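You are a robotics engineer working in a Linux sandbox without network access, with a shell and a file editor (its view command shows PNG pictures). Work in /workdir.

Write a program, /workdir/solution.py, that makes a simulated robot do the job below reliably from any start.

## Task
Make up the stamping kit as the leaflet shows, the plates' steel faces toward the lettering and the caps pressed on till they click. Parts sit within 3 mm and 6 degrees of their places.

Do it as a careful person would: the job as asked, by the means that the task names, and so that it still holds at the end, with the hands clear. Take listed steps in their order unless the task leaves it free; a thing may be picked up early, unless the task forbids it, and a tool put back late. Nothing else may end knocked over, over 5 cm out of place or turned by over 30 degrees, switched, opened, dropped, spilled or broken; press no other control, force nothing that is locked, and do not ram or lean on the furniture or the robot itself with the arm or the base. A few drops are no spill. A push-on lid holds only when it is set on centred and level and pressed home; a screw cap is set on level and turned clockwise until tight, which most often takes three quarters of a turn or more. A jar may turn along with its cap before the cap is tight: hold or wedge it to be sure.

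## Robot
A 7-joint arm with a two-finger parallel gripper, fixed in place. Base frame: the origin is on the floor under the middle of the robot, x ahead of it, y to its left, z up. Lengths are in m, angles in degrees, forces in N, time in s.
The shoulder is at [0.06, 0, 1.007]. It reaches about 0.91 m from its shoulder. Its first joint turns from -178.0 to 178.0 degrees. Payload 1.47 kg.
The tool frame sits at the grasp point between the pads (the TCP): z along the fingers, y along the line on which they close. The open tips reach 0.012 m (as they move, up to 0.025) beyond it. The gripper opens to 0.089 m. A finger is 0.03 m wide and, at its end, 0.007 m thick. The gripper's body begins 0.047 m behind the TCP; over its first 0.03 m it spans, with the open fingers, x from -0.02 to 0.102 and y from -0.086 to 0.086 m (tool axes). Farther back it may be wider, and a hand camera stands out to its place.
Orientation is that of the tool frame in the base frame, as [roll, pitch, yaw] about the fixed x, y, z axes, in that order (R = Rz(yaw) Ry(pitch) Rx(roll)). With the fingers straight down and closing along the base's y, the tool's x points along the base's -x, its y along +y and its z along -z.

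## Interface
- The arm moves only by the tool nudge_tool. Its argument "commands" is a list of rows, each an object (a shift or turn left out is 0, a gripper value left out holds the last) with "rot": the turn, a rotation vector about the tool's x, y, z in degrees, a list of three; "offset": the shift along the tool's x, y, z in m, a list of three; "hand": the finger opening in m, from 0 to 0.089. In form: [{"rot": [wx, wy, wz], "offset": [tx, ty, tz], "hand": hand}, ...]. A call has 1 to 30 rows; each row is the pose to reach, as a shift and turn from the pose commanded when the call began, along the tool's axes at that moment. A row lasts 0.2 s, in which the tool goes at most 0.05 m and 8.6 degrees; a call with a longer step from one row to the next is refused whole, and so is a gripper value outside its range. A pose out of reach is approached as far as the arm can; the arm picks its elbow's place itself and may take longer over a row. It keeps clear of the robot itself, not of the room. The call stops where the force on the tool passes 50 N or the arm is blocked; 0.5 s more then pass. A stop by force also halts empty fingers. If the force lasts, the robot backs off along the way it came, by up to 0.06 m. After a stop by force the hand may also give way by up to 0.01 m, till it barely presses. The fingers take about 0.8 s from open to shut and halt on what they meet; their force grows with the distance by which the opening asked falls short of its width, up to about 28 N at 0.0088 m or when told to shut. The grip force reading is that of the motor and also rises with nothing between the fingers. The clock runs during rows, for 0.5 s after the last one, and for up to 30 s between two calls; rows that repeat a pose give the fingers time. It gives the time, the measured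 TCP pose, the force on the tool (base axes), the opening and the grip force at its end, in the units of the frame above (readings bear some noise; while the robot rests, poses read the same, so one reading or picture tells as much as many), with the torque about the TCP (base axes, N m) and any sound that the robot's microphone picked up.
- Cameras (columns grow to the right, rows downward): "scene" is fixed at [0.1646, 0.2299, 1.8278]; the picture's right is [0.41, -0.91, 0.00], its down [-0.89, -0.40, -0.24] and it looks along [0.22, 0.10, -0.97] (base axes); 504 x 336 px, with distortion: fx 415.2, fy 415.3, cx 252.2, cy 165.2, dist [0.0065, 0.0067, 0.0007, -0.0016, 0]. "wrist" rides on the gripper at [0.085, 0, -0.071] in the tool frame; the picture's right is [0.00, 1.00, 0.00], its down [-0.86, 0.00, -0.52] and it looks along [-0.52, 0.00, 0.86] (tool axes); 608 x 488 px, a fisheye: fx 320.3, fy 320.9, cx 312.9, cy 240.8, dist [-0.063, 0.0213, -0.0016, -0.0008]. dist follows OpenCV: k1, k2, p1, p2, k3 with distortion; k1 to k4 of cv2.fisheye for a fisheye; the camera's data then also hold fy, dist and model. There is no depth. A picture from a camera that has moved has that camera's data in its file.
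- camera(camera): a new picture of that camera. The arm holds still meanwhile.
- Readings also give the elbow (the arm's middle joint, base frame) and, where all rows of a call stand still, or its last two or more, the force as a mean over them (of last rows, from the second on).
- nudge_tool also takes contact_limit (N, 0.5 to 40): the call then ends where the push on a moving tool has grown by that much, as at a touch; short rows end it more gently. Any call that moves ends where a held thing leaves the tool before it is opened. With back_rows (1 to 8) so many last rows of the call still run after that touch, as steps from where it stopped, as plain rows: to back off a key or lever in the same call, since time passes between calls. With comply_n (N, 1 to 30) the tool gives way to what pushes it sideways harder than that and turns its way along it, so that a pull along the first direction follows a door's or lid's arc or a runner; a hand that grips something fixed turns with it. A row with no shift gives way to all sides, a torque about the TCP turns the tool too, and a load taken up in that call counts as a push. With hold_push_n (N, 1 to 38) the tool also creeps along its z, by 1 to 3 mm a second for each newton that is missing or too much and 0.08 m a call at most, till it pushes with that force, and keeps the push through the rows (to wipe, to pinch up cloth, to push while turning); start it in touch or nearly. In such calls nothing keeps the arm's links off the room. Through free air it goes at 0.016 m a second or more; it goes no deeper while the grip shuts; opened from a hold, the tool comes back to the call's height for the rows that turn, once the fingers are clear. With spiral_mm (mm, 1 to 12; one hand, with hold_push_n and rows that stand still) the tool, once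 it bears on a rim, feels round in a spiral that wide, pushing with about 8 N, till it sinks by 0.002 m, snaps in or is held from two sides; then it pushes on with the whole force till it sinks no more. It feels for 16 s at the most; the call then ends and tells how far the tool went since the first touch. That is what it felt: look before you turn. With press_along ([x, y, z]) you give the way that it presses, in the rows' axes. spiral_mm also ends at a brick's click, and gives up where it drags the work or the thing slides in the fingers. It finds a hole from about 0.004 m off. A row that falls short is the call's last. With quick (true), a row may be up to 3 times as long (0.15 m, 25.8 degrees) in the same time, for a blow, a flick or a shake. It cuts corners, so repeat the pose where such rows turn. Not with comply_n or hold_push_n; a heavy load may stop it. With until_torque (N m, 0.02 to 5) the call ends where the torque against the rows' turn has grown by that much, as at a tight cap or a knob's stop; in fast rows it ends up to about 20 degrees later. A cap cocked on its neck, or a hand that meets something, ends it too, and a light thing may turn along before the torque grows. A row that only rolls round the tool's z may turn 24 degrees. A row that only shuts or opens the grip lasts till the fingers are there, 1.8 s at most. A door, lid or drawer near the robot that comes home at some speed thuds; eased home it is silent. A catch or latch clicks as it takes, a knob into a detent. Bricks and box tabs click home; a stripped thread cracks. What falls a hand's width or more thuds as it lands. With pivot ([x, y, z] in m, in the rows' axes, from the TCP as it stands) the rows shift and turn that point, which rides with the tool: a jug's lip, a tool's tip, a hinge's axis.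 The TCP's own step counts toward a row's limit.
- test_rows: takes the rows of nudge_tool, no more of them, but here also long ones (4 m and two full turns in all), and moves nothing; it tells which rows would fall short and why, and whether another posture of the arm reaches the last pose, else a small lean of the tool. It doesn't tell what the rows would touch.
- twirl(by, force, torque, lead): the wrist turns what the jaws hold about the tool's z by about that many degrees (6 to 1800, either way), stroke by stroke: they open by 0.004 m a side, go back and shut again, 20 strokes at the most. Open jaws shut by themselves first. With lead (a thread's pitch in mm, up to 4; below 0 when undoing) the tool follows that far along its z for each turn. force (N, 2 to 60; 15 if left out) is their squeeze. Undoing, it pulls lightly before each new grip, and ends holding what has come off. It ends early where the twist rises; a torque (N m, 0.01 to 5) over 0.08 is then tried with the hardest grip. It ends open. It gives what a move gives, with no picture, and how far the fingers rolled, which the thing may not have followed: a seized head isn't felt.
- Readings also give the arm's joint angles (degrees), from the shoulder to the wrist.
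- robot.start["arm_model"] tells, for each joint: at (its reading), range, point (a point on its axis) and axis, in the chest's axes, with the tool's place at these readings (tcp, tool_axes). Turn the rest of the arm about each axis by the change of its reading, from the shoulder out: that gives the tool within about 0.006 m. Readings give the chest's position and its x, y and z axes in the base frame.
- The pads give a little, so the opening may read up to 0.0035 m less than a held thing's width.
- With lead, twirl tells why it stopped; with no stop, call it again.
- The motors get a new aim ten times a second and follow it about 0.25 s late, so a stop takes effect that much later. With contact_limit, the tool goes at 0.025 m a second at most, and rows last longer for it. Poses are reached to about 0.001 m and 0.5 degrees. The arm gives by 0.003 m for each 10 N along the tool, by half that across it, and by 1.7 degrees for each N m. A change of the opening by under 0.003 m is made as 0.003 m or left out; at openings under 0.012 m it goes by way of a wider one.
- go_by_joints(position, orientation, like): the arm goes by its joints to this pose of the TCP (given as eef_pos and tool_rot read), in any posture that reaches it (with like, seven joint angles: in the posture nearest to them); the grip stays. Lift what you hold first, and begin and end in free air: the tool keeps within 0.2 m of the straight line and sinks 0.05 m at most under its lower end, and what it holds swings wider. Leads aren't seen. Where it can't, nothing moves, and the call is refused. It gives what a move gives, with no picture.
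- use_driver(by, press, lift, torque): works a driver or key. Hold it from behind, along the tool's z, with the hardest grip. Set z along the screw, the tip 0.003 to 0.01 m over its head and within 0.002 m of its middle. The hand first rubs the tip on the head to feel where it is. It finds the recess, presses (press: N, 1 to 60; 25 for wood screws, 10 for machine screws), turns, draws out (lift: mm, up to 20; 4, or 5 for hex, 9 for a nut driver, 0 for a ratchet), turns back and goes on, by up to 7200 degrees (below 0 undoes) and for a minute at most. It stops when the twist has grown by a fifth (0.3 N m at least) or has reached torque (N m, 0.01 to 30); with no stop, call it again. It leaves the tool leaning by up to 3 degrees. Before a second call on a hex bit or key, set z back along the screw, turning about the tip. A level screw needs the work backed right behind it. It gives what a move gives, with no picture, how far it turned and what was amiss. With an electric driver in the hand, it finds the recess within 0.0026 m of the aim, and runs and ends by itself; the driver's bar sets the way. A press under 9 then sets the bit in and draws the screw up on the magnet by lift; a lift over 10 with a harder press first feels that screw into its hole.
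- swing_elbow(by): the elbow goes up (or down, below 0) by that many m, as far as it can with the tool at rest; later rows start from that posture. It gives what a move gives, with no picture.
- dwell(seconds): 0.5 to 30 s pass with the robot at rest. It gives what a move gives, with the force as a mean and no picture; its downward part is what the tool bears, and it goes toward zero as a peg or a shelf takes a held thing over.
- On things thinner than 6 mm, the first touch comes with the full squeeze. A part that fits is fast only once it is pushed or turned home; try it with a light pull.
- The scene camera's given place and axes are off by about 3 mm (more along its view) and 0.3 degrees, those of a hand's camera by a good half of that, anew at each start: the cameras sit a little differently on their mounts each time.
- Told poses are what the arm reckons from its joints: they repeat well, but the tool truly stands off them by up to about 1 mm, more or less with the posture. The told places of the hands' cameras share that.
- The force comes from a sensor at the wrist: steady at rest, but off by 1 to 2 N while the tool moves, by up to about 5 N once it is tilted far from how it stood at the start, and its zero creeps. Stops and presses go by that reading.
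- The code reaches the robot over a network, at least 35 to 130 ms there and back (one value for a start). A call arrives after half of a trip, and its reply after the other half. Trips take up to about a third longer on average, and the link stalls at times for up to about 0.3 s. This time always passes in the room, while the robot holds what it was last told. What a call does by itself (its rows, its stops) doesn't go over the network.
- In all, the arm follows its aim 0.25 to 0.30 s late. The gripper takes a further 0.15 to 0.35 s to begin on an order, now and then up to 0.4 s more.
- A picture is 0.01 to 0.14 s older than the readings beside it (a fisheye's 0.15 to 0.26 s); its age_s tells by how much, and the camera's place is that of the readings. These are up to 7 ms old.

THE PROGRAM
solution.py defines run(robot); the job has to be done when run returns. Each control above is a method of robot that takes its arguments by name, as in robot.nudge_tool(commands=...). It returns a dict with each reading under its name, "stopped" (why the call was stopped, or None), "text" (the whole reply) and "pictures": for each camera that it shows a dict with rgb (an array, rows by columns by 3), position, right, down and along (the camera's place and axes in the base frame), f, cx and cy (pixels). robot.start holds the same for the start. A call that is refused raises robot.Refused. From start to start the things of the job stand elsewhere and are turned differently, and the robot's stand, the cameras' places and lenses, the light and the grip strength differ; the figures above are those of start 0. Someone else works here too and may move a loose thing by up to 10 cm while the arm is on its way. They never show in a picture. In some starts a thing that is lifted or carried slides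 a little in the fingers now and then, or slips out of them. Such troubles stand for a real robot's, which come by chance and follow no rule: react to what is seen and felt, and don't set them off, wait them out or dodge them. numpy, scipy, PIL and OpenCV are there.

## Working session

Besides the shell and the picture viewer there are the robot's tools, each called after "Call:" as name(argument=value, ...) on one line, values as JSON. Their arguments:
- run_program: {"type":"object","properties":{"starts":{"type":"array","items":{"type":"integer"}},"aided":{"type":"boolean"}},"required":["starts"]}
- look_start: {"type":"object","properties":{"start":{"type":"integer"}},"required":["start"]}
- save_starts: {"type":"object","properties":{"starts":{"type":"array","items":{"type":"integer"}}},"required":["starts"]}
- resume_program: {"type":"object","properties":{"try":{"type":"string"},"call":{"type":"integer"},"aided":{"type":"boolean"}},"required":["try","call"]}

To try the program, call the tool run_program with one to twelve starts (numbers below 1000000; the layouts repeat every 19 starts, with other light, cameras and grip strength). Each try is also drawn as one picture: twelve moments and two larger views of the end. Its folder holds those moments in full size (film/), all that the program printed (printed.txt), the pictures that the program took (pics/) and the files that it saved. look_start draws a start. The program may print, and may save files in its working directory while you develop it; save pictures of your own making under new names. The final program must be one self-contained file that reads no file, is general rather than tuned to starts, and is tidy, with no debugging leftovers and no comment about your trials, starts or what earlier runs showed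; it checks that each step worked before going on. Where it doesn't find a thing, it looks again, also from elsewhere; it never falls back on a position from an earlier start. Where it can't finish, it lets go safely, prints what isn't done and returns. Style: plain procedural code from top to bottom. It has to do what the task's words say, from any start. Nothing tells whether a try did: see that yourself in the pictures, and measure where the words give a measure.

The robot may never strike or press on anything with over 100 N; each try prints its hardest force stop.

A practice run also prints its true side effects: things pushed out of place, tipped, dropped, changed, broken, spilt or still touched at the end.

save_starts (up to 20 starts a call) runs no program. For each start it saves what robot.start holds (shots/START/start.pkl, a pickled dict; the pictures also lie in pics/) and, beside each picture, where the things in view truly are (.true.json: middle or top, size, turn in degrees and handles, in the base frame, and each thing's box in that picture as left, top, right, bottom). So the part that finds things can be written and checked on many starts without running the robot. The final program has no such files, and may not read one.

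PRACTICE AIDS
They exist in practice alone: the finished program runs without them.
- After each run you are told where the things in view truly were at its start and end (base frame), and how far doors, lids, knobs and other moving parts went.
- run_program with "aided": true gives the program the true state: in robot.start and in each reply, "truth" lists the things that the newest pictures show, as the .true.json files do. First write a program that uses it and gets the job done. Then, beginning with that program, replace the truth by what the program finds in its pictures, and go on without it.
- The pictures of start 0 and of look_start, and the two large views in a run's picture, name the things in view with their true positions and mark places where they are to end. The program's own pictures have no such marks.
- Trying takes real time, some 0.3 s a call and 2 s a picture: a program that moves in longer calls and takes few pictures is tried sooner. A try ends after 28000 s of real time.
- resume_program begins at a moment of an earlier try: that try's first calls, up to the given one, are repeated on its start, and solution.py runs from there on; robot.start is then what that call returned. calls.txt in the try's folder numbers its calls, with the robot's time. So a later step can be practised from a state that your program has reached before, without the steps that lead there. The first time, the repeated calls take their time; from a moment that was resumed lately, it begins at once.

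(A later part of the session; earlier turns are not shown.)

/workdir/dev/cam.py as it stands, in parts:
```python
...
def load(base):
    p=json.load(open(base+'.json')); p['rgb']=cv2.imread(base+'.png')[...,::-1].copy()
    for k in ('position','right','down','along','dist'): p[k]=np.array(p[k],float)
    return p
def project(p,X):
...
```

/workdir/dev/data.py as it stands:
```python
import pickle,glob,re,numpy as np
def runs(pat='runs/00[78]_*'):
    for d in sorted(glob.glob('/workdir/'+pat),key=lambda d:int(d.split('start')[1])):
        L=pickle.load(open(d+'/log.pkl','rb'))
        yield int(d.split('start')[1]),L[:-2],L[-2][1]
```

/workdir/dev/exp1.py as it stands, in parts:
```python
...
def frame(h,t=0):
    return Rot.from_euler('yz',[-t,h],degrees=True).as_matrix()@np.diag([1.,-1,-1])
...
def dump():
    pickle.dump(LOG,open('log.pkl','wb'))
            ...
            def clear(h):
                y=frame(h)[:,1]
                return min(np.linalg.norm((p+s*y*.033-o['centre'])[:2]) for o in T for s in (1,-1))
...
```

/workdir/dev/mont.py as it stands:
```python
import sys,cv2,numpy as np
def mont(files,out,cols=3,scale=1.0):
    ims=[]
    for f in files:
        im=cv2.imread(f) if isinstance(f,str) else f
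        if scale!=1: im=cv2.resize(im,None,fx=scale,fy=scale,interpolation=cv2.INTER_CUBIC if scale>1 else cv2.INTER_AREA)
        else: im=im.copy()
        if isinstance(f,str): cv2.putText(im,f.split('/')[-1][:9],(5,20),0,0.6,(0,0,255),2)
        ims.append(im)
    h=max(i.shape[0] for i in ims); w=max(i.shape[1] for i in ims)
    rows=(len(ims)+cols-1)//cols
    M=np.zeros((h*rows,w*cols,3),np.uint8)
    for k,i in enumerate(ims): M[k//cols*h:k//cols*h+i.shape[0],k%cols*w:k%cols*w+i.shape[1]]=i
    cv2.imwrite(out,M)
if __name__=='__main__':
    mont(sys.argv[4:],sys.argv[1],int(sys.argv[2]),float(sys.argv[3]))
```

```bash
cd /workdir && cp solution.py dev/exp2.py
python3 - <<'E'
import sys; sys.path.insert(0,'dev')
from data import *; from cam import *
np.set_printoptions(suppress=True,linewidth=200,precision=2)
from scipy.spatial.transform import Rotation as Rot
for s,L,T in runs():
    c=[t for t in T if t['name']=='stamping caddy'][0]
    pl=[t for t in T if t['name']=='red backed plate'][0]
    out=[]
    for tag,r in L:
        p=r['pictures']['wrist']; im=p['rgb'].astype(float)[20:290:3,100:510:3].reshape(-1,3)+4
        f=np.c_[np.log(im[:,0]/im[:,1]),np.log(im[:,2]/im[:,1]),np.log(im.mean(1))]
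        m=(f[:,0]>.1)&(f[:,0]<.4)&(f[:,1]<-.33)&(f[:,1]>-.9)&(f[:,2]>4.2)
        if m.sum()>1500: out.append(np.r_[np.median(f[m],0),np.log(np.median(p['rgb'][450:470,250:350]))])
    out=np.array(out); print(s,out[:4].mean(0),out.mean(0),out.std(0),out[:,2].min().round(2),out[:,2].max().round(2))
E
```

```text
19 [ 0.2  -0.36  4.89  5.29] [ 0.2  -0.35  4.81  4.87] [0.01 0.01 0.13 0.24] 4.51 5.01
20 [ 0.26 -0.38  4.97  5.4 ] [ 0.26 -0.37  4.94  4.98] [0.01 0.01 0.08 0.23] 4.79 5.13
21 [ 0.27 -0.4   4.96  5.22] [ 0.28 -0.4   4.86  4.82] [0.01 0.01 0.12 0.22] 4.61 5.04
22 [ 0.24 -0.38  4.78  5.01] [ 0.24 -0.37  4.83  4.72] [0.01 0.01 0.11 0.15] 4.53 4.99
23 [ 0.21 -0.36  4.61  4.8 ] [ 0.21 -0.36  4.59  4.6 ] [0.01 0.01 0.11 0.17] 4.43 4.77
24 [ 0.22 -0.36  4.62  4.91] [ 0.22 -0.35  4.74  4.87] [0.01 0.01 0.14 0.17] 4.51 4.89
25 [ 0.22 -0.36  4.83  5.35] [ 0.22 -0.35  4.86  4.98] [0.01 0.   0.15 0.23] 4.49 5.12
28 [ 0.25 -0.38  4.88  5.29] [ 0.25 -0.37  4.83  4.86] [0.01 0.01 0.12 0.23] 4.55 4.97
29 [ 0.23 -0.35  4.62  4.83] [ 0.23 -0.35  4.66  4.7 ] [0.01 0.   0.15 0.2 ] 4.42 4.8
30 [ 0.2  -0.37  4.86  5.26] [ 0.2  -0.36  4.91  4.91] [0.01 0.01 0.1  0.21] 4.67 5.05
31 [ 0.18 -0.36  4.84  5.29] [ 0.18 -0.35  4.8   4.98] [0.01 0.01 0.11 0.25] 4.61 4.98
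32 [ 0.18 -0.36  4.9   5.33] [ 0.18 -0.36  4.94  5.03] [0.01 0.01 0.11 0.16] 4.63 5.09
34 [ 0.24 -0.35  4.66  5.05] [ 0.24 -0.35  4.66  5.05] [0. 0. 0. 0.] 4.66 4.66
37 [ 0.21 -0.37  4.66  5.04] [ 0.21 -0.36  4.6   4.65] [0.01 0.01 0.14 0.24] 4.3 4.83
```

```bash
cd /workdir && cat > dev/samples.py <<'E'
import sys; sys.path.insert(0,'/workdir/dev')
from data import *; from cam import *
import collections
from scipy.spatial.transform import Rotation as Rot
M=pickle.load(open('/tmp/mount.pkl','rb'))
OUT=collections.defaultdict(list); rng=np.random.default_rng(0)
def rz(a): return Rot.from_euler('z',a,degrees=True).as_matrix()
def ok(uv): return (uv[:,1]>5)&(np.hypot(uv[:,0]-313,uv[:,1]-241)<300)&((uv[:,1]<285)|((abs(uv[:,0]-313)<95)&(uv[:,1]<410)))
for s,L,T in runs():
    c=[t for t in T if t['name']=='stamping caddy'][0]; C=np.array(c['centre'])
    pl=[t for t in T if t['name']=='red backed plate'][0]
    rounds=[t for t in T if t['size'][0]<.05]
    for vi,(tag,r) in enumerate(L):
        p=dict(r['pictures']['wrist']); p['position']=p['position']+r['tcp'][1]@M[s]
        im=cv2.GaussianBlur(p['rgb'].astype(np.float32),(0,0),.8)
        def take(name,X,owner=None):
            X=np.array(X); uv=project(p,X); m=ok(uv)&((X-p['position'])@p['along']>.05)
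            d=p['position']-X; d/=np.linalg.norm(d,axis=1,keepdims=True)
            for o in T:
                if o is owner: continue
                for k in np.arange(.008,.1,.006):
                    q=(X+k*d-o['centre'])@rz(o['yaw'])
                    m&=~((abs(q)<(np.array(o['size'])/2+.003 if o['tilt']<5 else .033)).all(1))
            uv=uv[m].round().astype(int)
            if len(uv): OUT[name].append(np.c_[im[uv[:,1],uv[:,0]],np.full(len(uv),s),np.full(len(uv),vi)])
        for t in rounds:
            if t['tilt']>2 or np.linalg.norm(p['position']-t['centre'])>.5 or (s==30 and 'teal' in t['name']): continue
            b=np.array(t['centre'])-[0,0,t['size'][2]/2]; d=p['position']-b; az=np.arctan2(d[1],d[0]); el=np.degrees(np.arctan2(d[2],np.hypot(*d[:2])))
            def side(r,h0,h1,n=30):
                a=az+rng.uniform(-.85,.85,n); return b+np.c_[r*np.cos(a),r*np.sin(a),rng.uniform(h0,h1,n)]
            def top(r,h,n=20):
                a=rng.uniform(0,7,n); r=r*np.sqrt(rng.uniform(0,1,n)); return b+np.c_[r*np.cos(a),r*np.sin(a),np.full(n,h)]
            n=t['name'].split()[0]
            if 'barrel' in t['name']:
                if el<65: take(n,side(.017,.006,.022),t)
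                take('chrome',top(.013,.04),t)
            elif 'polish' in t['name']:
                if el<65: take(n,side(.0135,.006,.026),t); take('black',side(.0075,.04,.054,10),t)
            elif 'head' in t['name']:
                if el<65: take('head',side(.0135,.008,.018),t)
                take('head',top(.008,.024),t)
            else:
                if el<65: take('cap',side(.018,.006,.024),t)
                take('cap',top(.014,.028),t)
        X=C+np.c_[rng.uniform(-.14,.14,80),rng.uniform(-.07,.07,80),np.full(80,.015)]@rz(c['yaw']).T; take('caddy',X,c)
        a=rng.uniform(-.5,.5,(200,2)); X=np.array(pl['centre'])*[1,1,0]+[0,0,.74]+np.c_[rng.uniform(-.2,-.11,60),rng.uniform(-.15,0,60),np.zeros(60)]@rz(pl['yaw']).T; take('table',X)
        X=np.array(pl['centre'])*[1,1,0]+[0,0,.748]+np.c_[rng.uniform(-.06,.06,60),rng.uniform(-.18,-.11,60),np.zeros(60)]@rz(pl['yaw']).T; take('mat',X)
        for t in T:
            if t['size'][1]<.01 and np.linalg.norm(p['position']-t['centre'])<.45:
                d=(p['position']-t['centre'])@rz(t['yaw'])
                if abs(d[1])<.35*np.linalg.norm(d): continue
                h=t['size'][2]/2; lo=h-.009 if d[1]<0 and 'plate' in t['name'] else h-.02
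                take('P'+t['name'].split()[0],t['centre']+np.c_[rng.uniform(-.4,.4,30)*t['size'][0],np.zeros(30),rng.uniform(lo,h-.003,30)]@rz(t['yaw']).T,t)
OUT={k:np.vstack(v) for k,v in OUT.items()}
pickle.dump(OUT,open('/tmp/samples.pkl','wb'))
E
python3 dev/samples.py && cat > dev/scat.py <<'E'
import pickle,numpy as np,cv2
np.set_printoptions(suppress=True,linewidth=200,precision=2)
O=pickle.load(open('/tmp/samples.pkl','rb'))
ref={s:np.median(O['table'][O['table'][:,3]==s,:3],0) for s in np.unique(O['table'][:,3])}
for s in ref: print(s,ref[s],np.log(ref[s]/ref[s][1]), np.log(np.median(O['mat'][O['mat'][:,3]==s,:3],0)/ref[s]))
img=np.full((800,1600,3),255,np.uint8); rng=np.random.default_rng(0)
for k,v in O.items():
    g=np.array([ref[s] for s in v[:,3]]); x=v[:,:3]/g*[165,130,85]+10
    f=np.c_[np.log(x[:,0]/x[:,1]),np.log(x[:,2]/x[:,1]),np.log(x.mean(1))]
    print(k,len(v),np.median(f,0),np.percentile(f,5,0),np.percentile(f,95,0))
    col=tuple(int(c) for c in np.clip(np.median(x,0)[::-1]*1.2,0,220))
    for q in f[rng.integers(0,len(f),700)]:
        cv2.circle(img,(int(300+q[0]*280),int(350-q[1]*280)),1,col,-1); cv2.circle(img,(int(1150+(q[0]-q[1]*.5)*200),int(780-(q[2]-2.5)*240)),1,col,-1)
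    q=np.median(f,0); cv2.putText(img,k,(int(300+q[0]*280),int(350-q[1]*280)),0,.5,(0,0,0),1); cv2.putText(img,k,(int(1150+(q[0]-q[1]*.5)*200),int(780-(q[2]-2.5)*240)),0,.5,(0,0,0),1)
cv2.imwrite('/tmp/a.png',img)
E
python3 dev/scat.py
```

```text
Traceback (most recent call last):
  File "/workdir/dev/samples.py", line 38, in <module>
    if el<65: take(n,side(.0135,.006,.026),t); take('black',side(.0075,.04,.054,10),t)
                                               ~~~~^^^^^^^^^^^^^^^^^^^^^^^^^^^^^^^^^^^
  File "/workdir/dev/samples.py", line 25, in take
    if len(uv): OUT[name].append(np.c_[im[uv[:,1],uv[:,0]],np.full(len(uv),s),np.full(len(uv),vi)])
                                       ~~^^^^^^^^^^^^^^^^^
IndexError: index 609 is out of bounds for axis 1 with size 608
python3.13: can't open file '/workdir/dev/scat.py': [Errno 2] No such file or directory
```

View /tmp/a.png

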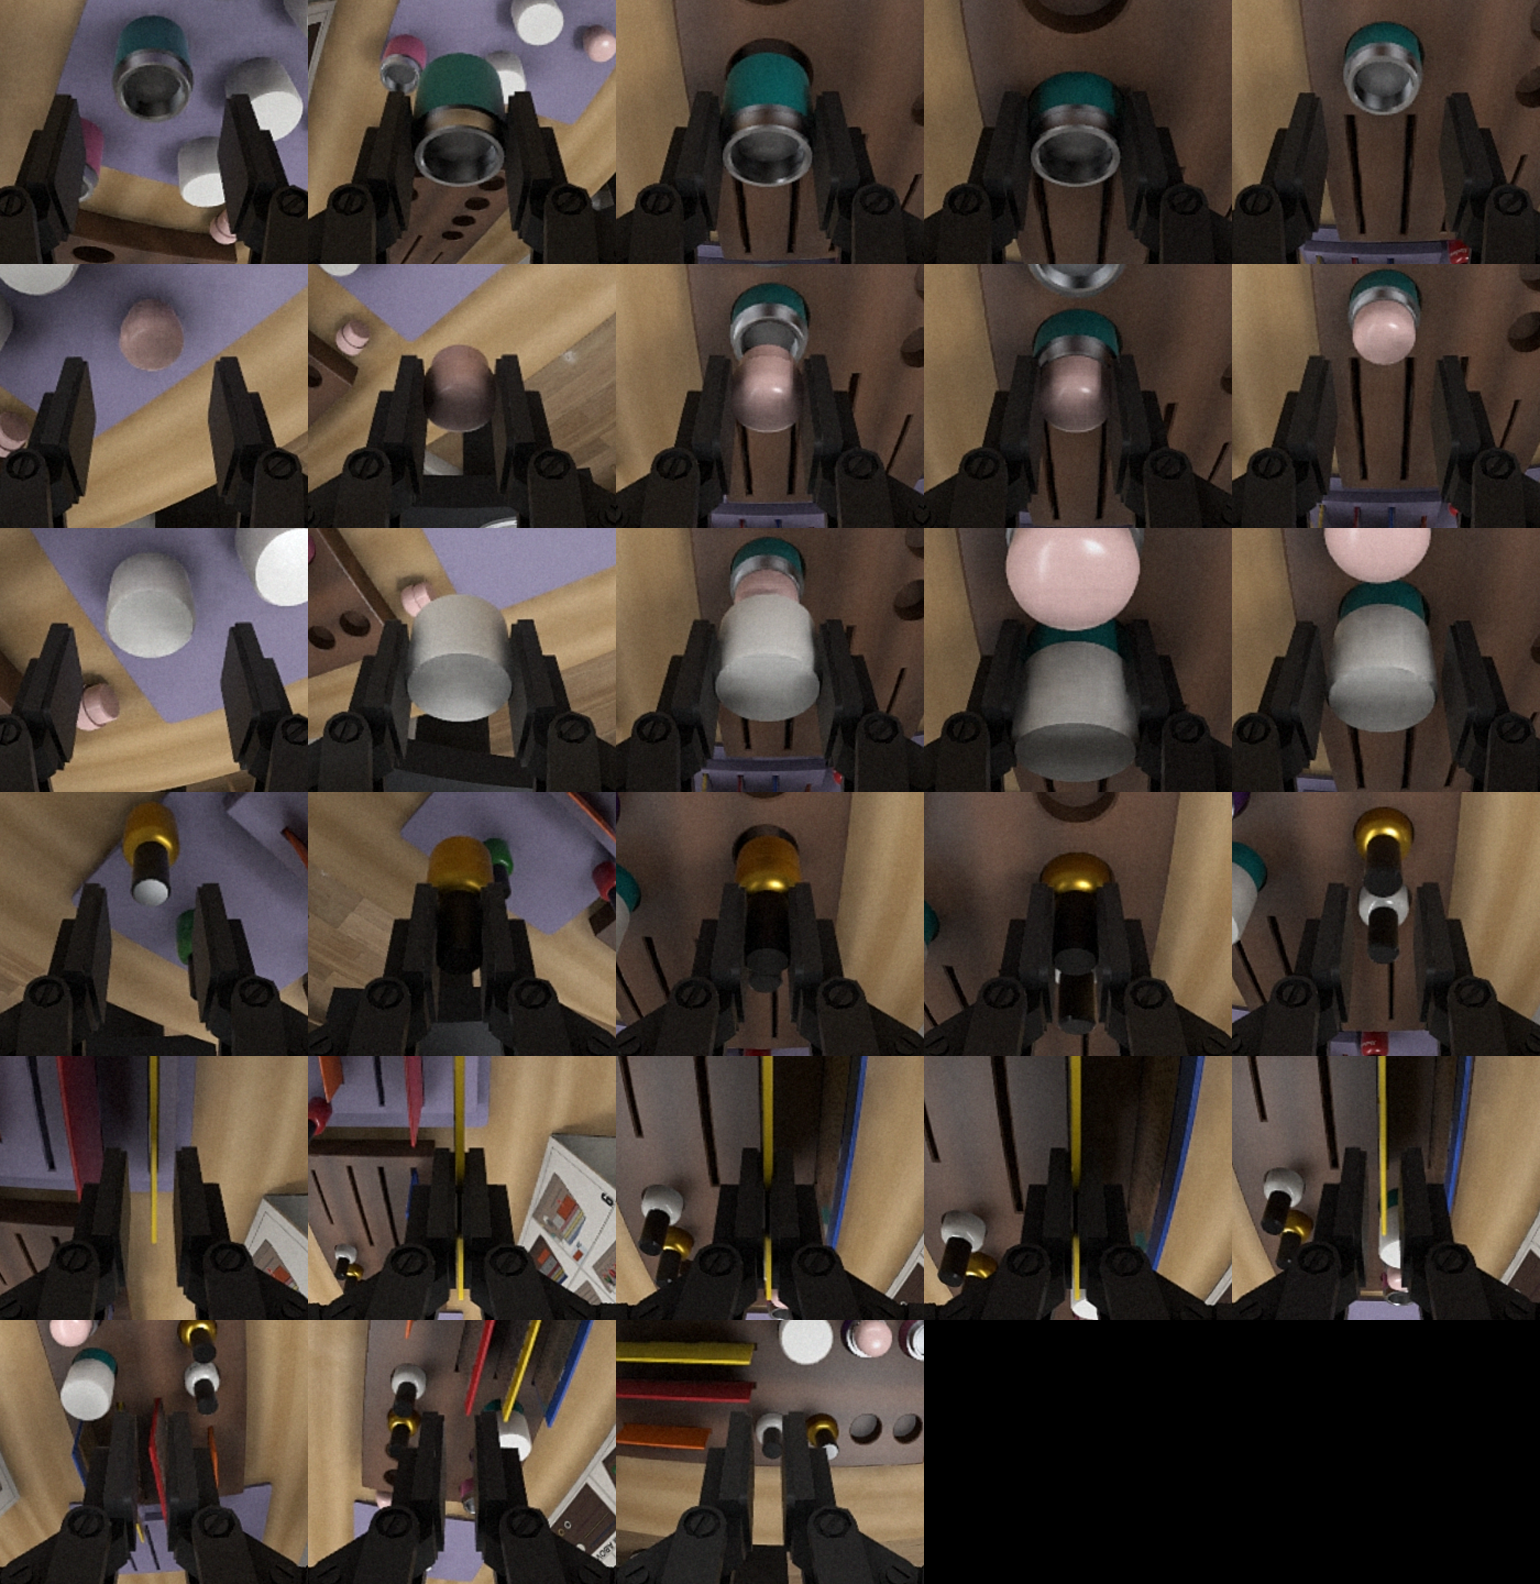

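```bash
cd /workdir && rm /tmp/a.png; sed -i 's/uv\[:,1\]-241)<300/uv[:,1]-241)<290/' dev/samples.py && cat > dev/scat.py <<'E'
import pickle,numpy as np,cv2
np.set_printoptions(suppress=True,linewidth=200,precision=2)
O=pickle.load(open('/tmp/samples.pkl','rb'))
ref={s:np.median(O['table'][O['table'][:,3]==s,:3],0) for s in np.unique(O['table'][:,3])}
for s in ref: print(s,ref[s],np.log(ref[s]/ref[s][1]), np.log(np.median(O['mat'][O['mat'][:,3]==s,:3],0)/ref[s]))
img=np.full((800,1600,3),255,np.uint8); rng=np.random.default_rng(0)
for k,v in O.items():
    g=np.array([ref[s] for s in v[:,3]]); x=v[:,:3]/g*[165,130,85]+10
    f=np.c_[np.log(x[:,0]/x[:,1]),np.log(x[:,2]/x[:,1]),np.log(x.mean(1))]
    print(k,len(v),np.median(f,0),np.percentile(f,5,0),np.percentile(f,95,0))
    col=tuple(int(c) for c in np.clip(np.median(x,0)[::-1]*1.2,0,220))
    for q in f[rng.integers(0,len(f),700)]:
        cv2.circle(img,(int(300+q[0]*280),int(350-q[1]*280)),1,col,-1); cv2.circle(img,(int(1150+(q[0]-q[1]*.5)*200),int(780-(q[2]-2.5)*240)),1,col,-1)
    q=np.median(f,0); cv2.putText(img,k,(int(300+q[0]*280),int(350-q[1]*280)),0,.5,(0,0,0),1); cv2.putText(img,k,(int(1150+(q[0]-q[1]*.5)*200),int(780-(q[2]-2.5)*240)),0,.5,(0,0,0),1)
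cv2.imwrite('/tmp/a.png',img)
E
python3 dev/samples.py && python3 dev/scat.py
```

```text
19.0 [115.46  92.12  63.05] [ 0.23  0.   -0.38] [-0.18 -0.04  0.52]
20.0 [153.7  114.19  74.96] [ 0.3   0.   -0.42] [-0.16 -0.02  0.54]
21.0 [140.4  102.49  65.4 ] [ 0.31  0.   -0.45] [-0.23 -0.08  0.47]
22.0 [120.99  92.36  61.22] [ 0.27  0.   -0.41] [-0.16 -0.02  0.54]
23.0 [97.87 77.13 52.87] [ 0.24  0.   -0.38] [-0.15  0.02  0.59]
24.0 [122.52  96.63  67.24] [ 0.24  0.   -0.36] [-0.19 -0.03  0.53]
25.0 [130.58 103.16  71.26] [ 0.24  0.   -0.37] [-0.15 -0.    0.54]
28.0 [115.97  88.14  59.48] [ 0.27  0.   -0.39] [-0.11  0.02  0.56]
29.0 [103.67  80.89  57.42] [ 0.25  0.   -0.34] [-0.2  -0.05  0.51]
30.0 [135.53 108.78  73.45] [ 0.22  0.   -0.39] [-0.09  0.04  0.59]
31.0 [127.01 103.96  71.48] [ 0.2   0.   -0.37] [-0.1   0.06  0.62]
32.0 [150.81 123.33  83.11] [ 0.2   0.   -0.39] [-0.07  0.08  0.63]
34.0 [130.68 103.17  74.11] [ 0.24  0.   -0.33] [-0.17 -0.03  0.53]
37.0 [100.56  78.93  52.63] [ 0.24  0.   -0.41] [-0.25 -0.1   0.48]
head 12883 [ 0.21 -0.08  5.23] [ 0.11 -0.14  4.74] [ 0.28 -0.01  5.73]
pink 4161 [0.63 0.22 4.73] [0.51 0.05 4.4 ] [0.68 0.27 5.02]
chrome 5735 [ 0.03 -0.06  4.79] [-0.02 -0.16  4.05] [ 0.09 -0.02  5.73]
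caddy 12373 [ 0.24 -0.21  4.72] [ 0.15 -0.32  3.58] [ 0.39 -0.12  5.01]
table 6096 [ 0.22 -0.38  4.92] [ 0.19 -0.43  4.65] [ 0.25 -0.35  5.14]
mat 6268 [0.08 0.12 5.  ] [0.07 0.1  4.61] [0.1  0.15 5.22]
teal 2527 [-0.76  0.03  4.38] [-1.04 -0.01  4.14] [-0.41  0.07  4.61]
purple 1991 [0.48 0.7  4.35] [0.28 0.39 3.93] [0.62 0.87 4.61]
red 2601 [0.97 0.14 4.36] [ 0.56 -0.38  3.92] [1.26 0.21 4.71]
black 3014 [0.15 0.01 3.64] [ 0.07 -0.34  3.32] [0.27 0.15 4.01]
Pyellow 1588 [ 0.29 -2.02  4.61] [ 0.25 -2.39  4.19] [ 0.44 -1.28  4.83]
Pred 1994 [1.5  0.34 4.02] [ 0.95 -0.01  3.66] [1.77 0.49 4.38]
green 3056 [-0.49 -0.47  4.09] [-0.73 -0.76  3.81] [-0.19 -0.21  4.49]
Pblue 1937 [-0.33  0.67  4.38] [-0.47  0.5   4.02] [-0.05  0.74  4.56]
Pplain 2592 [ 0.83 -0.83  4.63] [ 0.78 -1.    4.24] [ 0.88 -0.59  4.82]
cap 7310 [ 0.04 -0.08  5.33] [ 0.   -0.15  4.78] [ 0.1  -0.03  5.79]
white 2589 [ 0.07 -0.07  5.06] [ 0.04 -0.15  4.68] [ 0.11 -0.02  5.41]
gold 1167 [ 0.38 -1.15  4.29] [ 0.31 -1.75  4.05] [ 0.47 -0.6   4.54]
```

View /tmp/a.png

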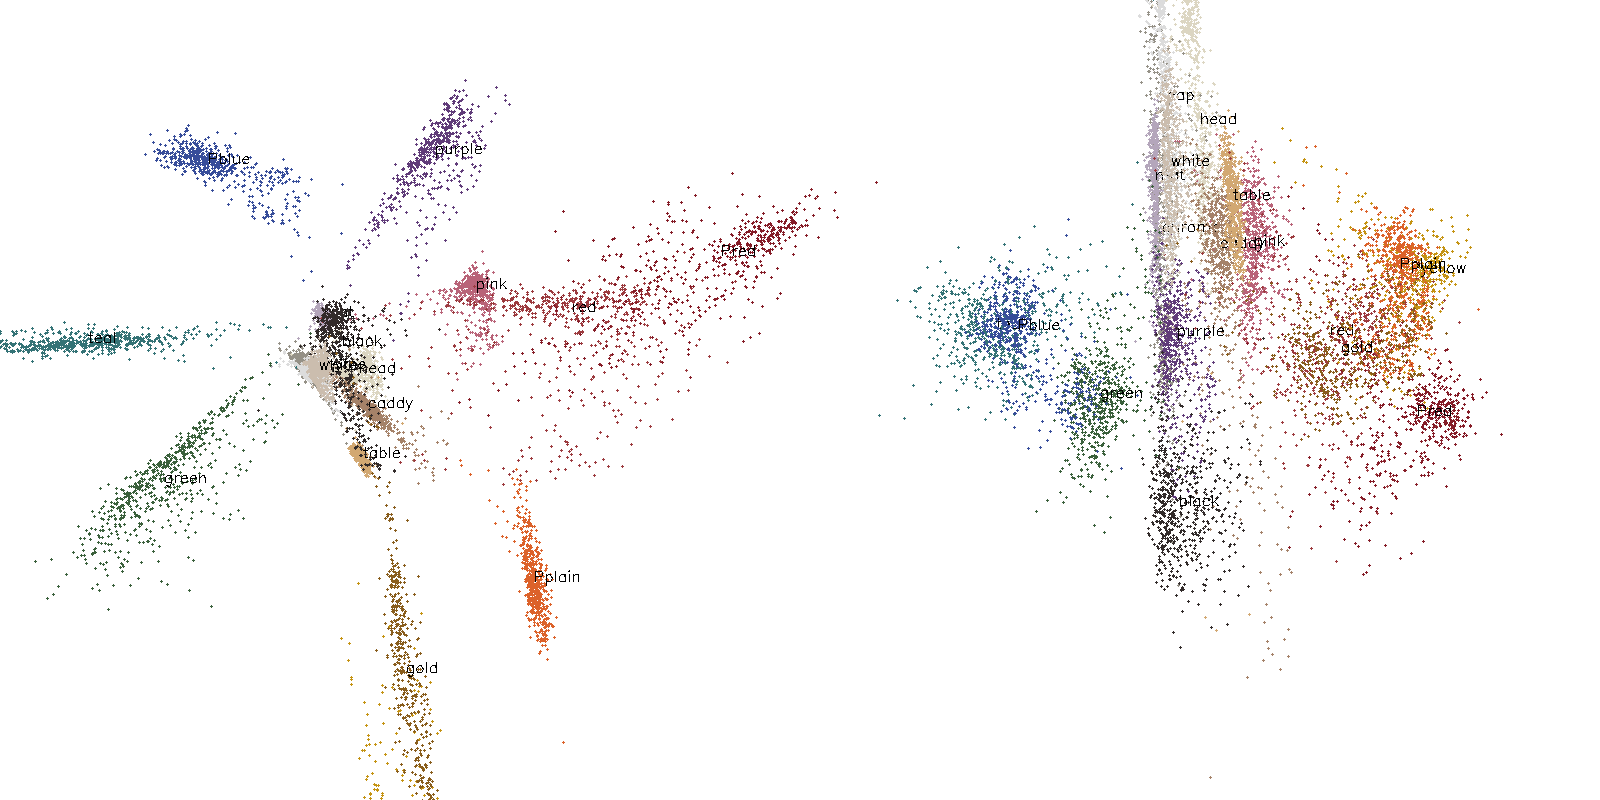

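```bash
cd /workdir && mkdir -p src && cat > src/a_head.py <<'E'
"""Makes up the stamping kit: finds the parts with the hand camera and sets them into the caddy."""
import cv2
import numpy as np
from scipy import ndimage
from scipy.spatial.transform import Rotation

UP = np.array([0.0, 0.0, 1.0])
TIP = 0.0245            # reach of the nearly shut finger tips beyond the TCP
WIDE = 0.089            # full opening
CAMERA = np.array([0.085, 0.0, -0.070])     # hand camera in the tool frame
CAMERA_AXIS = np.array([-0.517, 0.0, 0.856])

# Sizes of the kit's things. Round parts: sections of (colour, [(height, radius), ...]); None is the part's own colour.
CADDY = np.array([0.304, 0.160, 0.030])
DEPTH = 0.016           # of the caddy's holes and slots
LEAFLET = np.array([0.420, 0.003, 0.297])
LEAFLET_LEAN = 30.0
MAT = 0.008
FLAT = {"plate": np.array([0.125, 0.003, 0.074]), "scraper": np.array([0.080, 0.002, 0.050])}
ROUND = {
    "barrel": [(None, [(0, 0.016), (0.001, 0.017), (0.028, 0.017)]),
               ("steel", [(0.028, 0.017), (0.032, 0.017), (0.040, 0.0158)])],
    "head": [(None, [(0, 0.011), (0.010, 0.011)]),
             (None, [(0.010, 0.0135), (0.018, 0.0135), (0.022, 0.0115), (0.025, 0.007)])],
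    "cap": [(None, [(0, 0.018), (0.028, 0.018)])],
    "polish": [(None, [(0, 0.012), (0.002, 0.0135), (0.027, 0.0135), (0.031, 0.011), (0.033, 0.007)]),
               ("black", [(0.033, 0.0078), (0.058, 0.0073)])],
}

# The leaflet's steps in order: kind, colour and place in the caddy's frame (x to the holes' end, lettering on -y).
KIT = [("barrel", "teal", 0.0241, 0.042), ("barrel", "purple", 0.0743, 0.042), ("barrel", "pink", 0.1243, 0.042),
       ("head", "rose", 0.0241, 0.042), ("head", "rose", 0.0743, 0.042), ("head", "rose", 0.1243, 0.042),
       ("cap", "white", 0.0241, 0.042), ("cap", "white", 0.0743, 0.042), ("cap", "white", 0.1243, 0.042),
       ("polish", "white", 0.0043, -0.042), ("polish", "gold", 0.0454, -0.042),
       ("polish", "red", 0.0864, -0.042), ("polish", "green", 0.1274, -0.042),
       ("plate", "blue", -0.075, 0.060), ("plate", "gold", -0.075, 0.028), ("plate", "red", -0.075, -0.0043),
       ("scraper", "orange", -0.090, -0.0466)]
OPENING = {"barrel": 0.0183, "polish": 0.0148, "plate": (0.0641, 0.0026), "scraper": (0.0416, 0.002)}

# Colours as log(red/green), log(blue/green), log(brightness); then the spreads: along a direction (degrees) of the
# first two, across it, and of the brightness.
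COLOURS = {
    "table": (0.22, -0.38, 4.90, -60, 0.045, 0.020, 0.25),
    "mat": (0.08, 0.12, 4.95, 70, 0.035, 0.020, 0.30),
    "caddy": (0.25, -0.22, 4.55, -48, 0.090, 0.022, 0.28),
    "black": (0.12, -0.04, 3.50, -65, 0.130, 0.070, 0.28),
    "grey": (0.04, -0.06, 4.40, -55, 0.055, 0.025, 0.30),
    "white": (0.05, -0.08, 5.25, -55, 0.055, 0.022, 0.28),
    "rose": (0.22, -0.08, 5.20, -30, 0.055, 0.035, 0.25),
    "pink": (0.60, 0.20, 4.75, 25, 0.090, 0.060, 0.25),
    "teal": (-0.72, 0.03, 4.40, 3, 0.280, 0.050, 0.30),
    "purple": (0.47, 0.67, 4.35, 55, 0.200, 0.060, 0.30),
    "red": (1.15, 0.17, 4.30, 17, 0.300, 0.130, 0.30),
    "green": (-0.47, -0.47, 4.15, 42, 0.250, 0.080, 0.30),
    "gold": (0.36, -1.40, 4.60, -88, 0.450, 0.070, 0.35),
    "blue": (-0.33, 0.67, 4.40, -55, 0.200, 0.090, 0.30),
    "orange": (0.82, -0.80, 4.70, -65, 0.180, 0.060, 0.30),
}

arm = {}        # the robot, its model and its last readings
world = {}      # what has been seen: caddy, leaflet, mats, parts, walls


# ---------------------------------------------------------------- geometry

def unit(v):
    return v / np.maximum(np.linalg.norm(v, axis=-1, keepdims=True), 1e-12)


def turn(axes, angles):
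    return Rotation.from_euler(axes, angles, degrees=True).as_matrix()


def bearing(v):
    return np.degrees(np.arctan2(v[..., 1], v[..., 0]))


def angle(a, b):
    return np.degrees(np.arccos(np.clip(np.sum(a * b, -1), -1, 1)))


def tool_frame(heading, lean=0.0):
    """Fingers down with the camera on the side of heading; lean swings the tips toward that side."""
    return turn("yz", [-lean, heading]) @ np.diag([1.0, -1.0, -1.0])


def block(p, R, size, **more):
    return {"p": np.array(p, float), "R": R, "size": np.array(size, float), **more}


def corners(size):
    return (np.indices((2, 2, 2)).reshape(3, -1).T - 0.5) * size


def placed(thing, points):
    return thing["p"] + points @ thing["R"].T


def ring(radius, height, count=32):
    a = np.arange(count) * 2 * np.pi / count
    return np.c_[radius * np.cos(a), radius * np.sin(a), np.full(count, height)]


def new_part(kind, colour, p, R):
    """A part with its outline as convex sections, each a point cloud with a colour."""
    if kind in FLAT:
        return block(p, R, FLAT[kind], kind=kind, colour=colour, sections=[(corners(FLAT[kind]), colour)])
    height, radius = np.max([point for _, profile in ROUND[kind] for point in profile], 0)
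    sections = [(np.vstack([ring(r, h - height / 2) for h, r in profile]), own or colour) for own, profile in ROUND[kind]]
    return block(p, R, [2 * radius, 2 * radius, height], kind=kind, colour=colour, sections=sections)


def new_caddy(p, R):
    sections = [(corners(CADDY), "caddy")]
    for kind, _, x, y in KIT:
        if kind in OPENING:
            rim = corners([*OPENING[kind], 0])[::2] * 2 if kind in FLAT else ring(OPENING[kind], 0)
            sections.append((rim + [x, y, CADDY[2] / 2], "dark"))
    return block(p, R, CADDY, sections=sections)


def tip_reach(gap):
    return -0.030 + np.sqrt(0.055 ** 2 - (gap / 2 - 0.009) ** 2)


def finger_blocks(gap):
    """Pads, their backings and the links of both fingers, in the tool frame."""
    g, tip = gap / 2, tip_reach(gap)
    blocks = []
    for side in (1, -1):
        blocks.append(block([0, side * (g + 0.0037), tip - 0.020], np.eye(3), [0.032, 0.0074, 0.040]))
        blocks.append(block([0, side * (g + 0.011), tip - 0.033], np.eye(3), [0.016, 0.007, 0.034]))
        knuckle, root = np.array([0, side * (g + 0.016), tip - 0.044]), np.array([0, side * 0.040, -0.062])
        blocks.append(block(knuckle, np.eye(3), [0.030, 0.022, 0.020]))
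        blocks.append(block((knuckle + root) / 2 + [0, side * 0.010, -0.006], np.eye(3), [0.030, 0.040, 0.030]))
    return blocks


def hidden(points, eye, things):
    """Which points have one of the things' boxes between them and the eye."""
    covered = np.zeros(len(points), bool)
    if len(things) and len(points):
        frames, half = np.array([t["R"] for t in things]), np.array([t["size"] for t in things])[:, None] / 2
        start = (eye - np.array([t["p"] for t in things]))[:, None] @ frames
        way = (points - eye) @ frames + 1e-12
        near, far = (-half - start) / way, (half - start) / way
        enter, leave = np.minimum(near, far).max(2), np.maximum(near, far).min(2)
        covered = ((enter < leave) & (enter < 0.985) & (leave > 0)).any(0)
    return covered

E
cat > src/b_see.py <<'E'

# ---------------------------------------------------------------- pictures

def project(view, points):
    d = (points - view["eye"]) @ view["axes"].T
    r = np.hypot(d[..., 0], d[..., 1]) + 1e-12
    t = np.minimum(np.arctan2(r, d[..., 2]), 1.4)
    return d[..., :2] * (t * np.polyval(view["lens"], t * t) / r)[..., None] * view["f"] + view["centre"]


def sample(image, pixels):
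    flat = pixels.reshape(len(pixels), -1, 2).astype(np.float32)
    return cv2.remap(image, flat, None, cv2.INTER_LINEAR).reshape(pixels.shape[:-1] + image.shape[2:])


def features(rgb):
    x = rgb + 10.0
    return np.stack([np.log(x[..., 0] / x[..., 1]), np.log(x[..., 2] / x[..., 1]), np.log(x.mean(-1))], -1)


def balance(rgb, gain, tint):
    """Channel gains that give the table and the mats their usual brightness and, with tint, their usual colour."""
    pixels = rgb[::4, ::4].reshape(-1, 3)
    usual = np.array([COLOURS["table"][:3], COLOURS["mat"][:3]])
    for width in (0.08, 0.06, 0.04, 0.03, 0.03, 0.02, 0.02) if tint else (0.03, 0.03):
        miss = features(pixels * gain)[:, None] - usual
        weight = np.exp(-0.5 * ((miss / [width, width, 0.5]) ** 2).sum(2)) * [1, 4]
        u, v, light = (miss * weight[..., None]).sum((0, 1)) / (weight.sum() + 100)
        gain = gain * np.exp(-light - tint * np.array([u, 0, v]))
    return gain


def new_view(picture, p, R, gap):
    """A picture of the hand camera with its balanced colours, their classes and the pixels that the hand leaves free."""
    axes = np.array([picture["right"], picture["down"], picture["along"]], float)
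    view = {"eye": np.array(picture["position"]) + R @ world.get("mount", np.zeros(3)), "axes": axes, "p": p, "R": R,
            "f": np.array([picture["f"], picture["fy"]]), "centre": np.array([picture["cx"], picture["cy"]]),
            "lens": np.r_[np.array(picture["dist"])[3::-1], 1.0]}
    raw = cv2.GaussianBlur(picture["rgb"].astype(np.float32), (0, 0), 0.7)
    rows, columns = np.indices(raw.shape[:2]) - view["centre"][::-1, None, None]
    free = ((np.hypot(rows, columns) < 0.98 * view["f"][0]) & (rows < 0.57 * view["f"][1])).astype(np.uint8)
    for piece in finger_blocks(gap):
        outline = project(view, p + placed(piece, corners(piece["size"])) @ R.T)
        cv2.fillConvexPoly(free, cv2.convexHull(outline.round().astype(np.int32)), 0)
    view["free"] = cv2.erode(free, np.ones((5, 5)), borderValue=0).astype(np.float32)
    gain = balance(raw * view["free"][..., None], world.get("gain", np.ones(3)), "gain" not in world)
    world.setdefault("gain", gain)
    rgb = raw * gain.astype(np.float32)
    grey = rgb.mean(2, keepdims=True)
    view["image"] = np.dstack([grey, 2 * (rgb[..., ::2] - rgb[..., 1:2])])
    x, likely = features(rgb), {}
    for name, (u, v, light, way, along, across, spread) in COLOURS.items():
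        miss = (x - np.float32([u, v, light])) @ np.float32(turn("z", way) / [along, across, spread])
        likely[name] = (1 + (miss ** 2).sum(2) / 6) ** -4.5 / (along * across * spread) ** 0.5
    total = sum(likely.values()) + 1e-3
    glare = np.clip((raw.max(2) - 240) / 10, 0, 1)
    view["is"] = {name: value / total * (1 - glare) for name, value in likely.items()}
    view["is"]["white"] += glare * np.clip((raw.min(2) - 215) / 20, 0, 1)
    for name in ("rose", "gold"):
        view["is"][name] += 0.45 * glare
    view["is"]["steel"] = view["is"]["white"] + view["is"]["grey"] + view["is"]["black"]
    return view


def hulls(view, thing):
    """Each section's silhouette as a loop of points in space, the nearest section first."""
    found = []
    for points, colour in thing["sections"]:
        points = placed(thing, points)
        ahead = unit(unit(points - view["eye"]).mean(0))
        right = unit(np.cross([0.36, 0.48, 0.8], ahead))
        d = (points - view["eye"]) @ np.array([right, np.cross(ahead, right), ahead]).T
        order = cv2.convexHull(np.float32(1000 * d[:, :2] / np.maximum(d[:, 2:], 1e-3)), returnPoints=False)[:, 0]
        found.append((np.linalg.norm(points.mean(0) - view["eye"]), points[order], colour))
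    return [entry[1:] for entry in sorted(found, key=lambda entry: entry[0])]


def outline(view, thing):
    """Points along the visible edges of a thing, with their directions and the colour on their inner side."""
    if "edges" in thing:
        return [(placed(thing, thing["edges"][0]), thing["edges"][1] @ thing["R"].T, "dark")]
    loops, edges = hulls(view, thing), []
    for k, (loop, colour) in enumerate(loops):
        way = np.roll(loop, -1, 0) - loop
        counts = np.ceil(np.linalg.norm(way, axis=1) / (0.004 if colour != "caddy" else 0.008)).astype(int)
        side = np.repeat(np.arange(len(loop)), counts)
        share = (np.arange(len(side)) - (np.cumsum(counts) - counts)[side] + 0.5) / counts[side]
        points, keep = loop[side] + share[:, None] * way[side], np.ones(len(side), bool)
        for j, (other, other_colour) in enumerate(loops):
            if "kind" in thing and (j < k or (j > k and other_colour == colour)):
                walls = unit(np.cross(other - view["eye"], np.roll(other, -1, 0) - other))
                keep &= ((points - view["eye"]) @ walls.T).min(1) < -0.0001
        edges.append((points[keep], unit(way[side][keep]), colour))
    return edges


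def find_edges(view, points, ways, colour, reach):
    """Searches across each edge point; gives pixels per metre along the search, the edge's offset and its weight."""
    pixels = project(view, points + 1e-4 * np.vstack([np.zeros(3), np.eye(3)])[:, None])
    slope = (pixels[1:] - pixels[0]).transpose(1, 2, 0) / 1e-4
    along = unit((slope @ ways[..., None])[..., 0])
    outward = along[:, ::-1] * [1, -1]
    steps = np.arange(-reach - 3, reach + 3.1, 0.5)
    line = pixels[0][:, None] + steps[:, None] * outward[:, None]
    image = (sample(view["image"], line + 0.7 * along[:, None]) + sample(view["image"], line - 0.7 * along[:, None])) / 2
    jump = image[:, 8:-4] - image[:, 4:-8]
    level = (image[:, 8:-4, 0] + image[:, 4:-8, 0]) / 2 + 30
    if colour == "dark":
        strength, fitting = np.maximum(jump[..., 0], 0) / level, 1.0
    else:
        inside = ndimage.uniform_filter1d(sample(view["is"][colour], line), 5, axis=1)
        strength = np.linalg.norm(jump, axis=2) / level
        fitting = np.clip(inside[:, 2:-10] - inside[:, 10:-2] + 0.15, 0.02, 1)
    steps, rows = steps[6:-6], np.arange(len(points))
    merit = np.sqrt(strength) * fitting * (1 - 0.3 * (steps / reach) ** 2)
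    best = np.clip(merit.argmax(1), 2, len(steps) - 3)
    best += strength[rows[:, None], best[:, None] + [-1, 0, 1]].argmax(1) - 1
    a, b, c = strength[rows[:, None], best[:, None] + [-1, 0, 1]].T
    offset = steps[best] + 0.5 * np.clip(0.5 * (a - c) / np.minimum(a - 2 * b + c, -1e-6), -1, 1)
    weight = np.clip(b / 0.12 - 0.2, 0, 1) * np.clip(2 * (fitting * np.ones_like(strength))[rows, best], 0, 1)
    return (outward[:, None] @ slope)[:, 0], offset, weight, sample(view["free"], pixels[0]) > 0.99


def fit(thing, views, slack, reaches, others=()):
    """Moves a copy of the thing onto its edges in the views. slack: likely shifts (m) and turns (deg) on its own axes.

    The copy's "match" is the share of its visible outline that lies on an edge, "seen" the count of visible points."""
    stiffness = 1 / (np.array(slack, float) * np.repeat([1, np.pi / 180], 3) + 1e-7) ** 2
    moved, x = dict(thing, match=0.0, seen=0), np.zeros(6)
    for reach in reaches:
        rows = []
        for view in views:
            for points, ways, colour in outline(view, moved):
                if len(points):
                    slope, offset, weight, visible = find_edges(view, points, ways, colour, reach)
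                    visible = visible | ("edges" in thing)
                    lever = np.cross(points - moved["p"], slope)
                    rows.append(np.c_[slope @ thing["R"], lever @ thing["R"], offset, weight][
                        visible & ~hidden(points, view["eye"], others)])
        rows = np.vstack(rows)
        if len(rows) < 8:
            return dict(moved, match=0.0, seen=0)
        slopes, offsets, step = rows[:, :6], rows[:, 6], np.zeros(6)
        for scale in (0.6, 0.4, 0.25, 0.2):
            weight = rows[:, 7] / (1 + ((offsets - slopes @ step) / (scale * reach + 0.2)) ** 2)
            step = np.linalg.solve(slopes.T * weight @ slopes + np.diag(stiffness),
                                   slopes.T * weight @ offsets - stiffness * x)
        x += step
        moved.update(p=thing["p"] + thing["R"] @ x[:3], R=thing["R"] @ Rotation.from_rotvec(x[3:]).as_matrix(),
                     match=np.mean(rows[:, 7] * np.exp(-(offsets - slopes @ step) ** 2)), seen=len(rows))
    return moved


def calibrate(view):
    """Finds how the camera truly sits on the hand from the outline of the open fingers."""
    g = WIDE / 2 - 0.0001
    lines = [((0.011, g, 0.01094), (-0.011, g, 0.01094)), ((-0.01359, g, 0.007), (-0.01359, g, -0.022)),
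             ((0.0145, g + 0.0057, 0.01246), (0.0145, g + 0.0033, 0.01246)),
             ((0.016, g + 0.00751, -0.002), (0.016, g + 0.00751, 0.008)),
             ((0.008, g + 0.01446, -0.020), (0.008, g + 0.01446, -0.006))]
    points = np.vstack([np.linspace(a, b, 10) for a, b in lines])
    ways = -np.repeat([unit(np.subtract(b, a)) for a, b in lines], 10, 0)
    fingers = {"p": view["p"], "R": view["R"],
               "edges": (np.vstack([points, points * [1, -1, 1]]), np.vstack([ways, ways * [-1, 1, -1]]))}
    found = fit(fingers, [view], [0.004] * 3 + [0] * 3, (12, 8, 5, 3, 2, 2))
    return (view["p"] - found["p"]) @ view["R"], found["match"]

E
cat > dev/lib.py <<'E'
import sys,glob,pickle,time; sys.path.insert(0,'/workdir/dev')
from mont import mont
exec(compile(''.join(open(f).read() for f in sorted(glob.glob('/workdir/src/*.py'))),'prog','exec'))
np.set_printoptions(suppress=True,linewidth=200,precision=2)
def logs(pat='00[78]_*',only=None):
    for d in sorted(glob.glob('/workdir/runs/'+pat),key=lambda d:int(d.split('start')[1])):
        s=int(d.split('start')[1])
        if only and s not in only: continue
        L=pickle.load(open(d+'/log.pkl','rb')); world.clear()
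        r=L[0][1]; world['mount'],m=calibrate(mk(r)); yield s,L[:-2],L[-2][1]
def mk(r):
    v=new_view(r['pictures']['wrist'],*r['tcp'],r['gap']); v['rgb']=r['pictures']['wrist']['rgb']; return v
PAL={'table':(200,160,100),'mat':(170,150,220),'caddy':(110,60,30),'black':(0,0,0),'grey':(120,120,120),'white':(255,255,255),'rose':(255,170,170),'pink':(255,0,160),'teal':(0,200,200),'purple':(120,0,200),'red':(255,0,0),'green':(0,200,0),'gold':(255,255,0),'blue':(0,0,255),'orange':(255,120,0)}
def labels(v):
    im=sum(v['is'][k][...,None]*np.array(c) for k,c in PAL.items())
    return np.clip(im*(.5+.5*v['free'][...,None]),0,255).astype(np.uint8)[...,::-1].copy()
def draw(v,things,centre=None,half=60,z=3,base=None):
    im=v['rgb'][...,::-1] if base is None else base
    c=project(v,centre).round() if centre is not None else None
    if c is None: o=np.zeros(2); im=cv2.resize(im,None,fx=z,fy=z,interpolation=cv2.INTER_CUBIC)
    else:
        o=c-half; im=cv2.warpAffine(im,np.float32([[z,0,(-o[0]+.5)*z-.5],[0,z,(-o[1]+.5)*z-.5]]),(2*half*z,2*half*z),flags=cv2.INTER_CUBIC)
    for t in things:
        if 'sections' not in t and 'edges' not in t: t=dict(t,sections=[(corners(t['size']),'x')])
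        for P,_,_ in outline(v,t):
            for u in (project(v,P)-o+.5)*z-.5: cv2.circle(im,(int(round(u[0])),int(round(u[1]))),1,(0,255,0),-1)
    return im
NAMES={'silicone head':('head','rose'),'stamper cap':('cap','white'),'plain scraper':('scraper','orange'),'yellow backed plate':('plate','gold')}
def kc(t):
    n=t['name']; return NAMES.get(n) or (n.split()[-1],n.split()[0])
def truepart(t): return new_part(*kc(t),t['centre'],turn('z',t['yaw']))
E
cat > /tmp/t.py <<'E'
exec(open('/workdir/dev/lib.py').read())
M=pickle.load(open('/tmp/mount.pkl','rb')); ims=[]
for s,L,T in logs():
    t0=time.time(); v=mk(L[2][1]); print(s,world['mount']*1000,M[s]*1000,world['gain'],calibrate(v),round(time.time()-t0,2))
    if s in (20,23,32): ims+=[labels(v),labels(mk(L[5][1])),labels(mk(L[-3][1]))]
mont(ims,'/tmp/a.png',3)
E
python3 /tmp/t.py
```

```text
19 [ 3.58 -0.34 -1.6 ] [ 2.48 -0.69 -1.73] [1.01 0.99 0.94] (array([-0., -0.,  0.]), np.float64(0.8807674538284622)) 0.19
20 [ 0.44  1.46 -1.92] [-0.15  1.71 -1.86] [1.   1.05 1.05] (array([-0.,  0.,  0.]), np.float64(0.8307450132809109)) 0.2
21 [-0.29  0.98  1.49] [-0.97  1.23  1.29] [0.88 0.93 0.95] (array([-0.,  0.,  0.]), np.float64(0.9140077805488673)) 0.17
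22 [ 1.32 -0.67  1.97] [ 0.87 -0.43  2.1 ] [1.16 1.2  1.18] (array([0., 0., 0.]), np.float64(0.9682366925404007)) 0.17
23 [0.42 0.63 2.13] [-0.06  0.59  1.71] [1.22 1.19 1.12] (array([-0.,  0., -0.]), np.float64(0.8873718270433529)) 0.17
24 [-1.18  1.97 -0.14] [-1.58  1.59 -0.3 ] [0.96 0.94 0.89] (array([0., 0., 0.]), np.float64(0.8183847111860862)) 0.17
25 [ 1.7  -1.25 -2.92] [ 1.14 -0.97 -3.38] [1.12 1.12 1.07] (array([-0.,  0.,  0.]), np.float64(0.8821287493470222)) 0.17
28 [ 1.66  1.13 -1.57] [ 1.06  0.78 -1.55] [0.98 1.01 1.  ] (array([ 0., -0.,  0.]), np.float64(0.8716542160548124)) 0.17
29 [-2.04  0.94  2.62] [-2.58  0.6   2.02] [1.35 1.35 1.25] (array([-0., -0., -0.]), np.float64(0.8289478586580123)) 0.17
30 [ 0.9   0.3  -0.05] [ 0.2   0.49 -0.06] [1.   0.99 0.97] (array([-0., -0., -0.]), np.float64(0.8219772063982539)) 0.18
31 [ 0.48 -1.76 -0.02] [ 0.59 -2.09 -0.62] [1.13 1.08 1.02] (array([ 0.,  0., -0.]), np.float64(0.7954663642324258)) 0.17
32 [-0.98 -0.26  3.29] [-1.35 -0.3   2.81] [1.01 0.97 0.94] (array([-0., -0., -0.]), np.float64(0.8425313245592355)) 0.17
34 [1.11 0.81 2.43] [0.72 0.63 2.05] [0.99 0.97 0.89] (array([ 0., -0., -0.]), np.float64(0.9335133914198164)) 0.17
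37 [ 1.45  0.1  -1.19] [ 1.04  0.51 -1.66] [1.27 1.25 1.2 ] (array([ 0.,  0., -0.]), np.float64(0.9723474489491194)) 0.17
```

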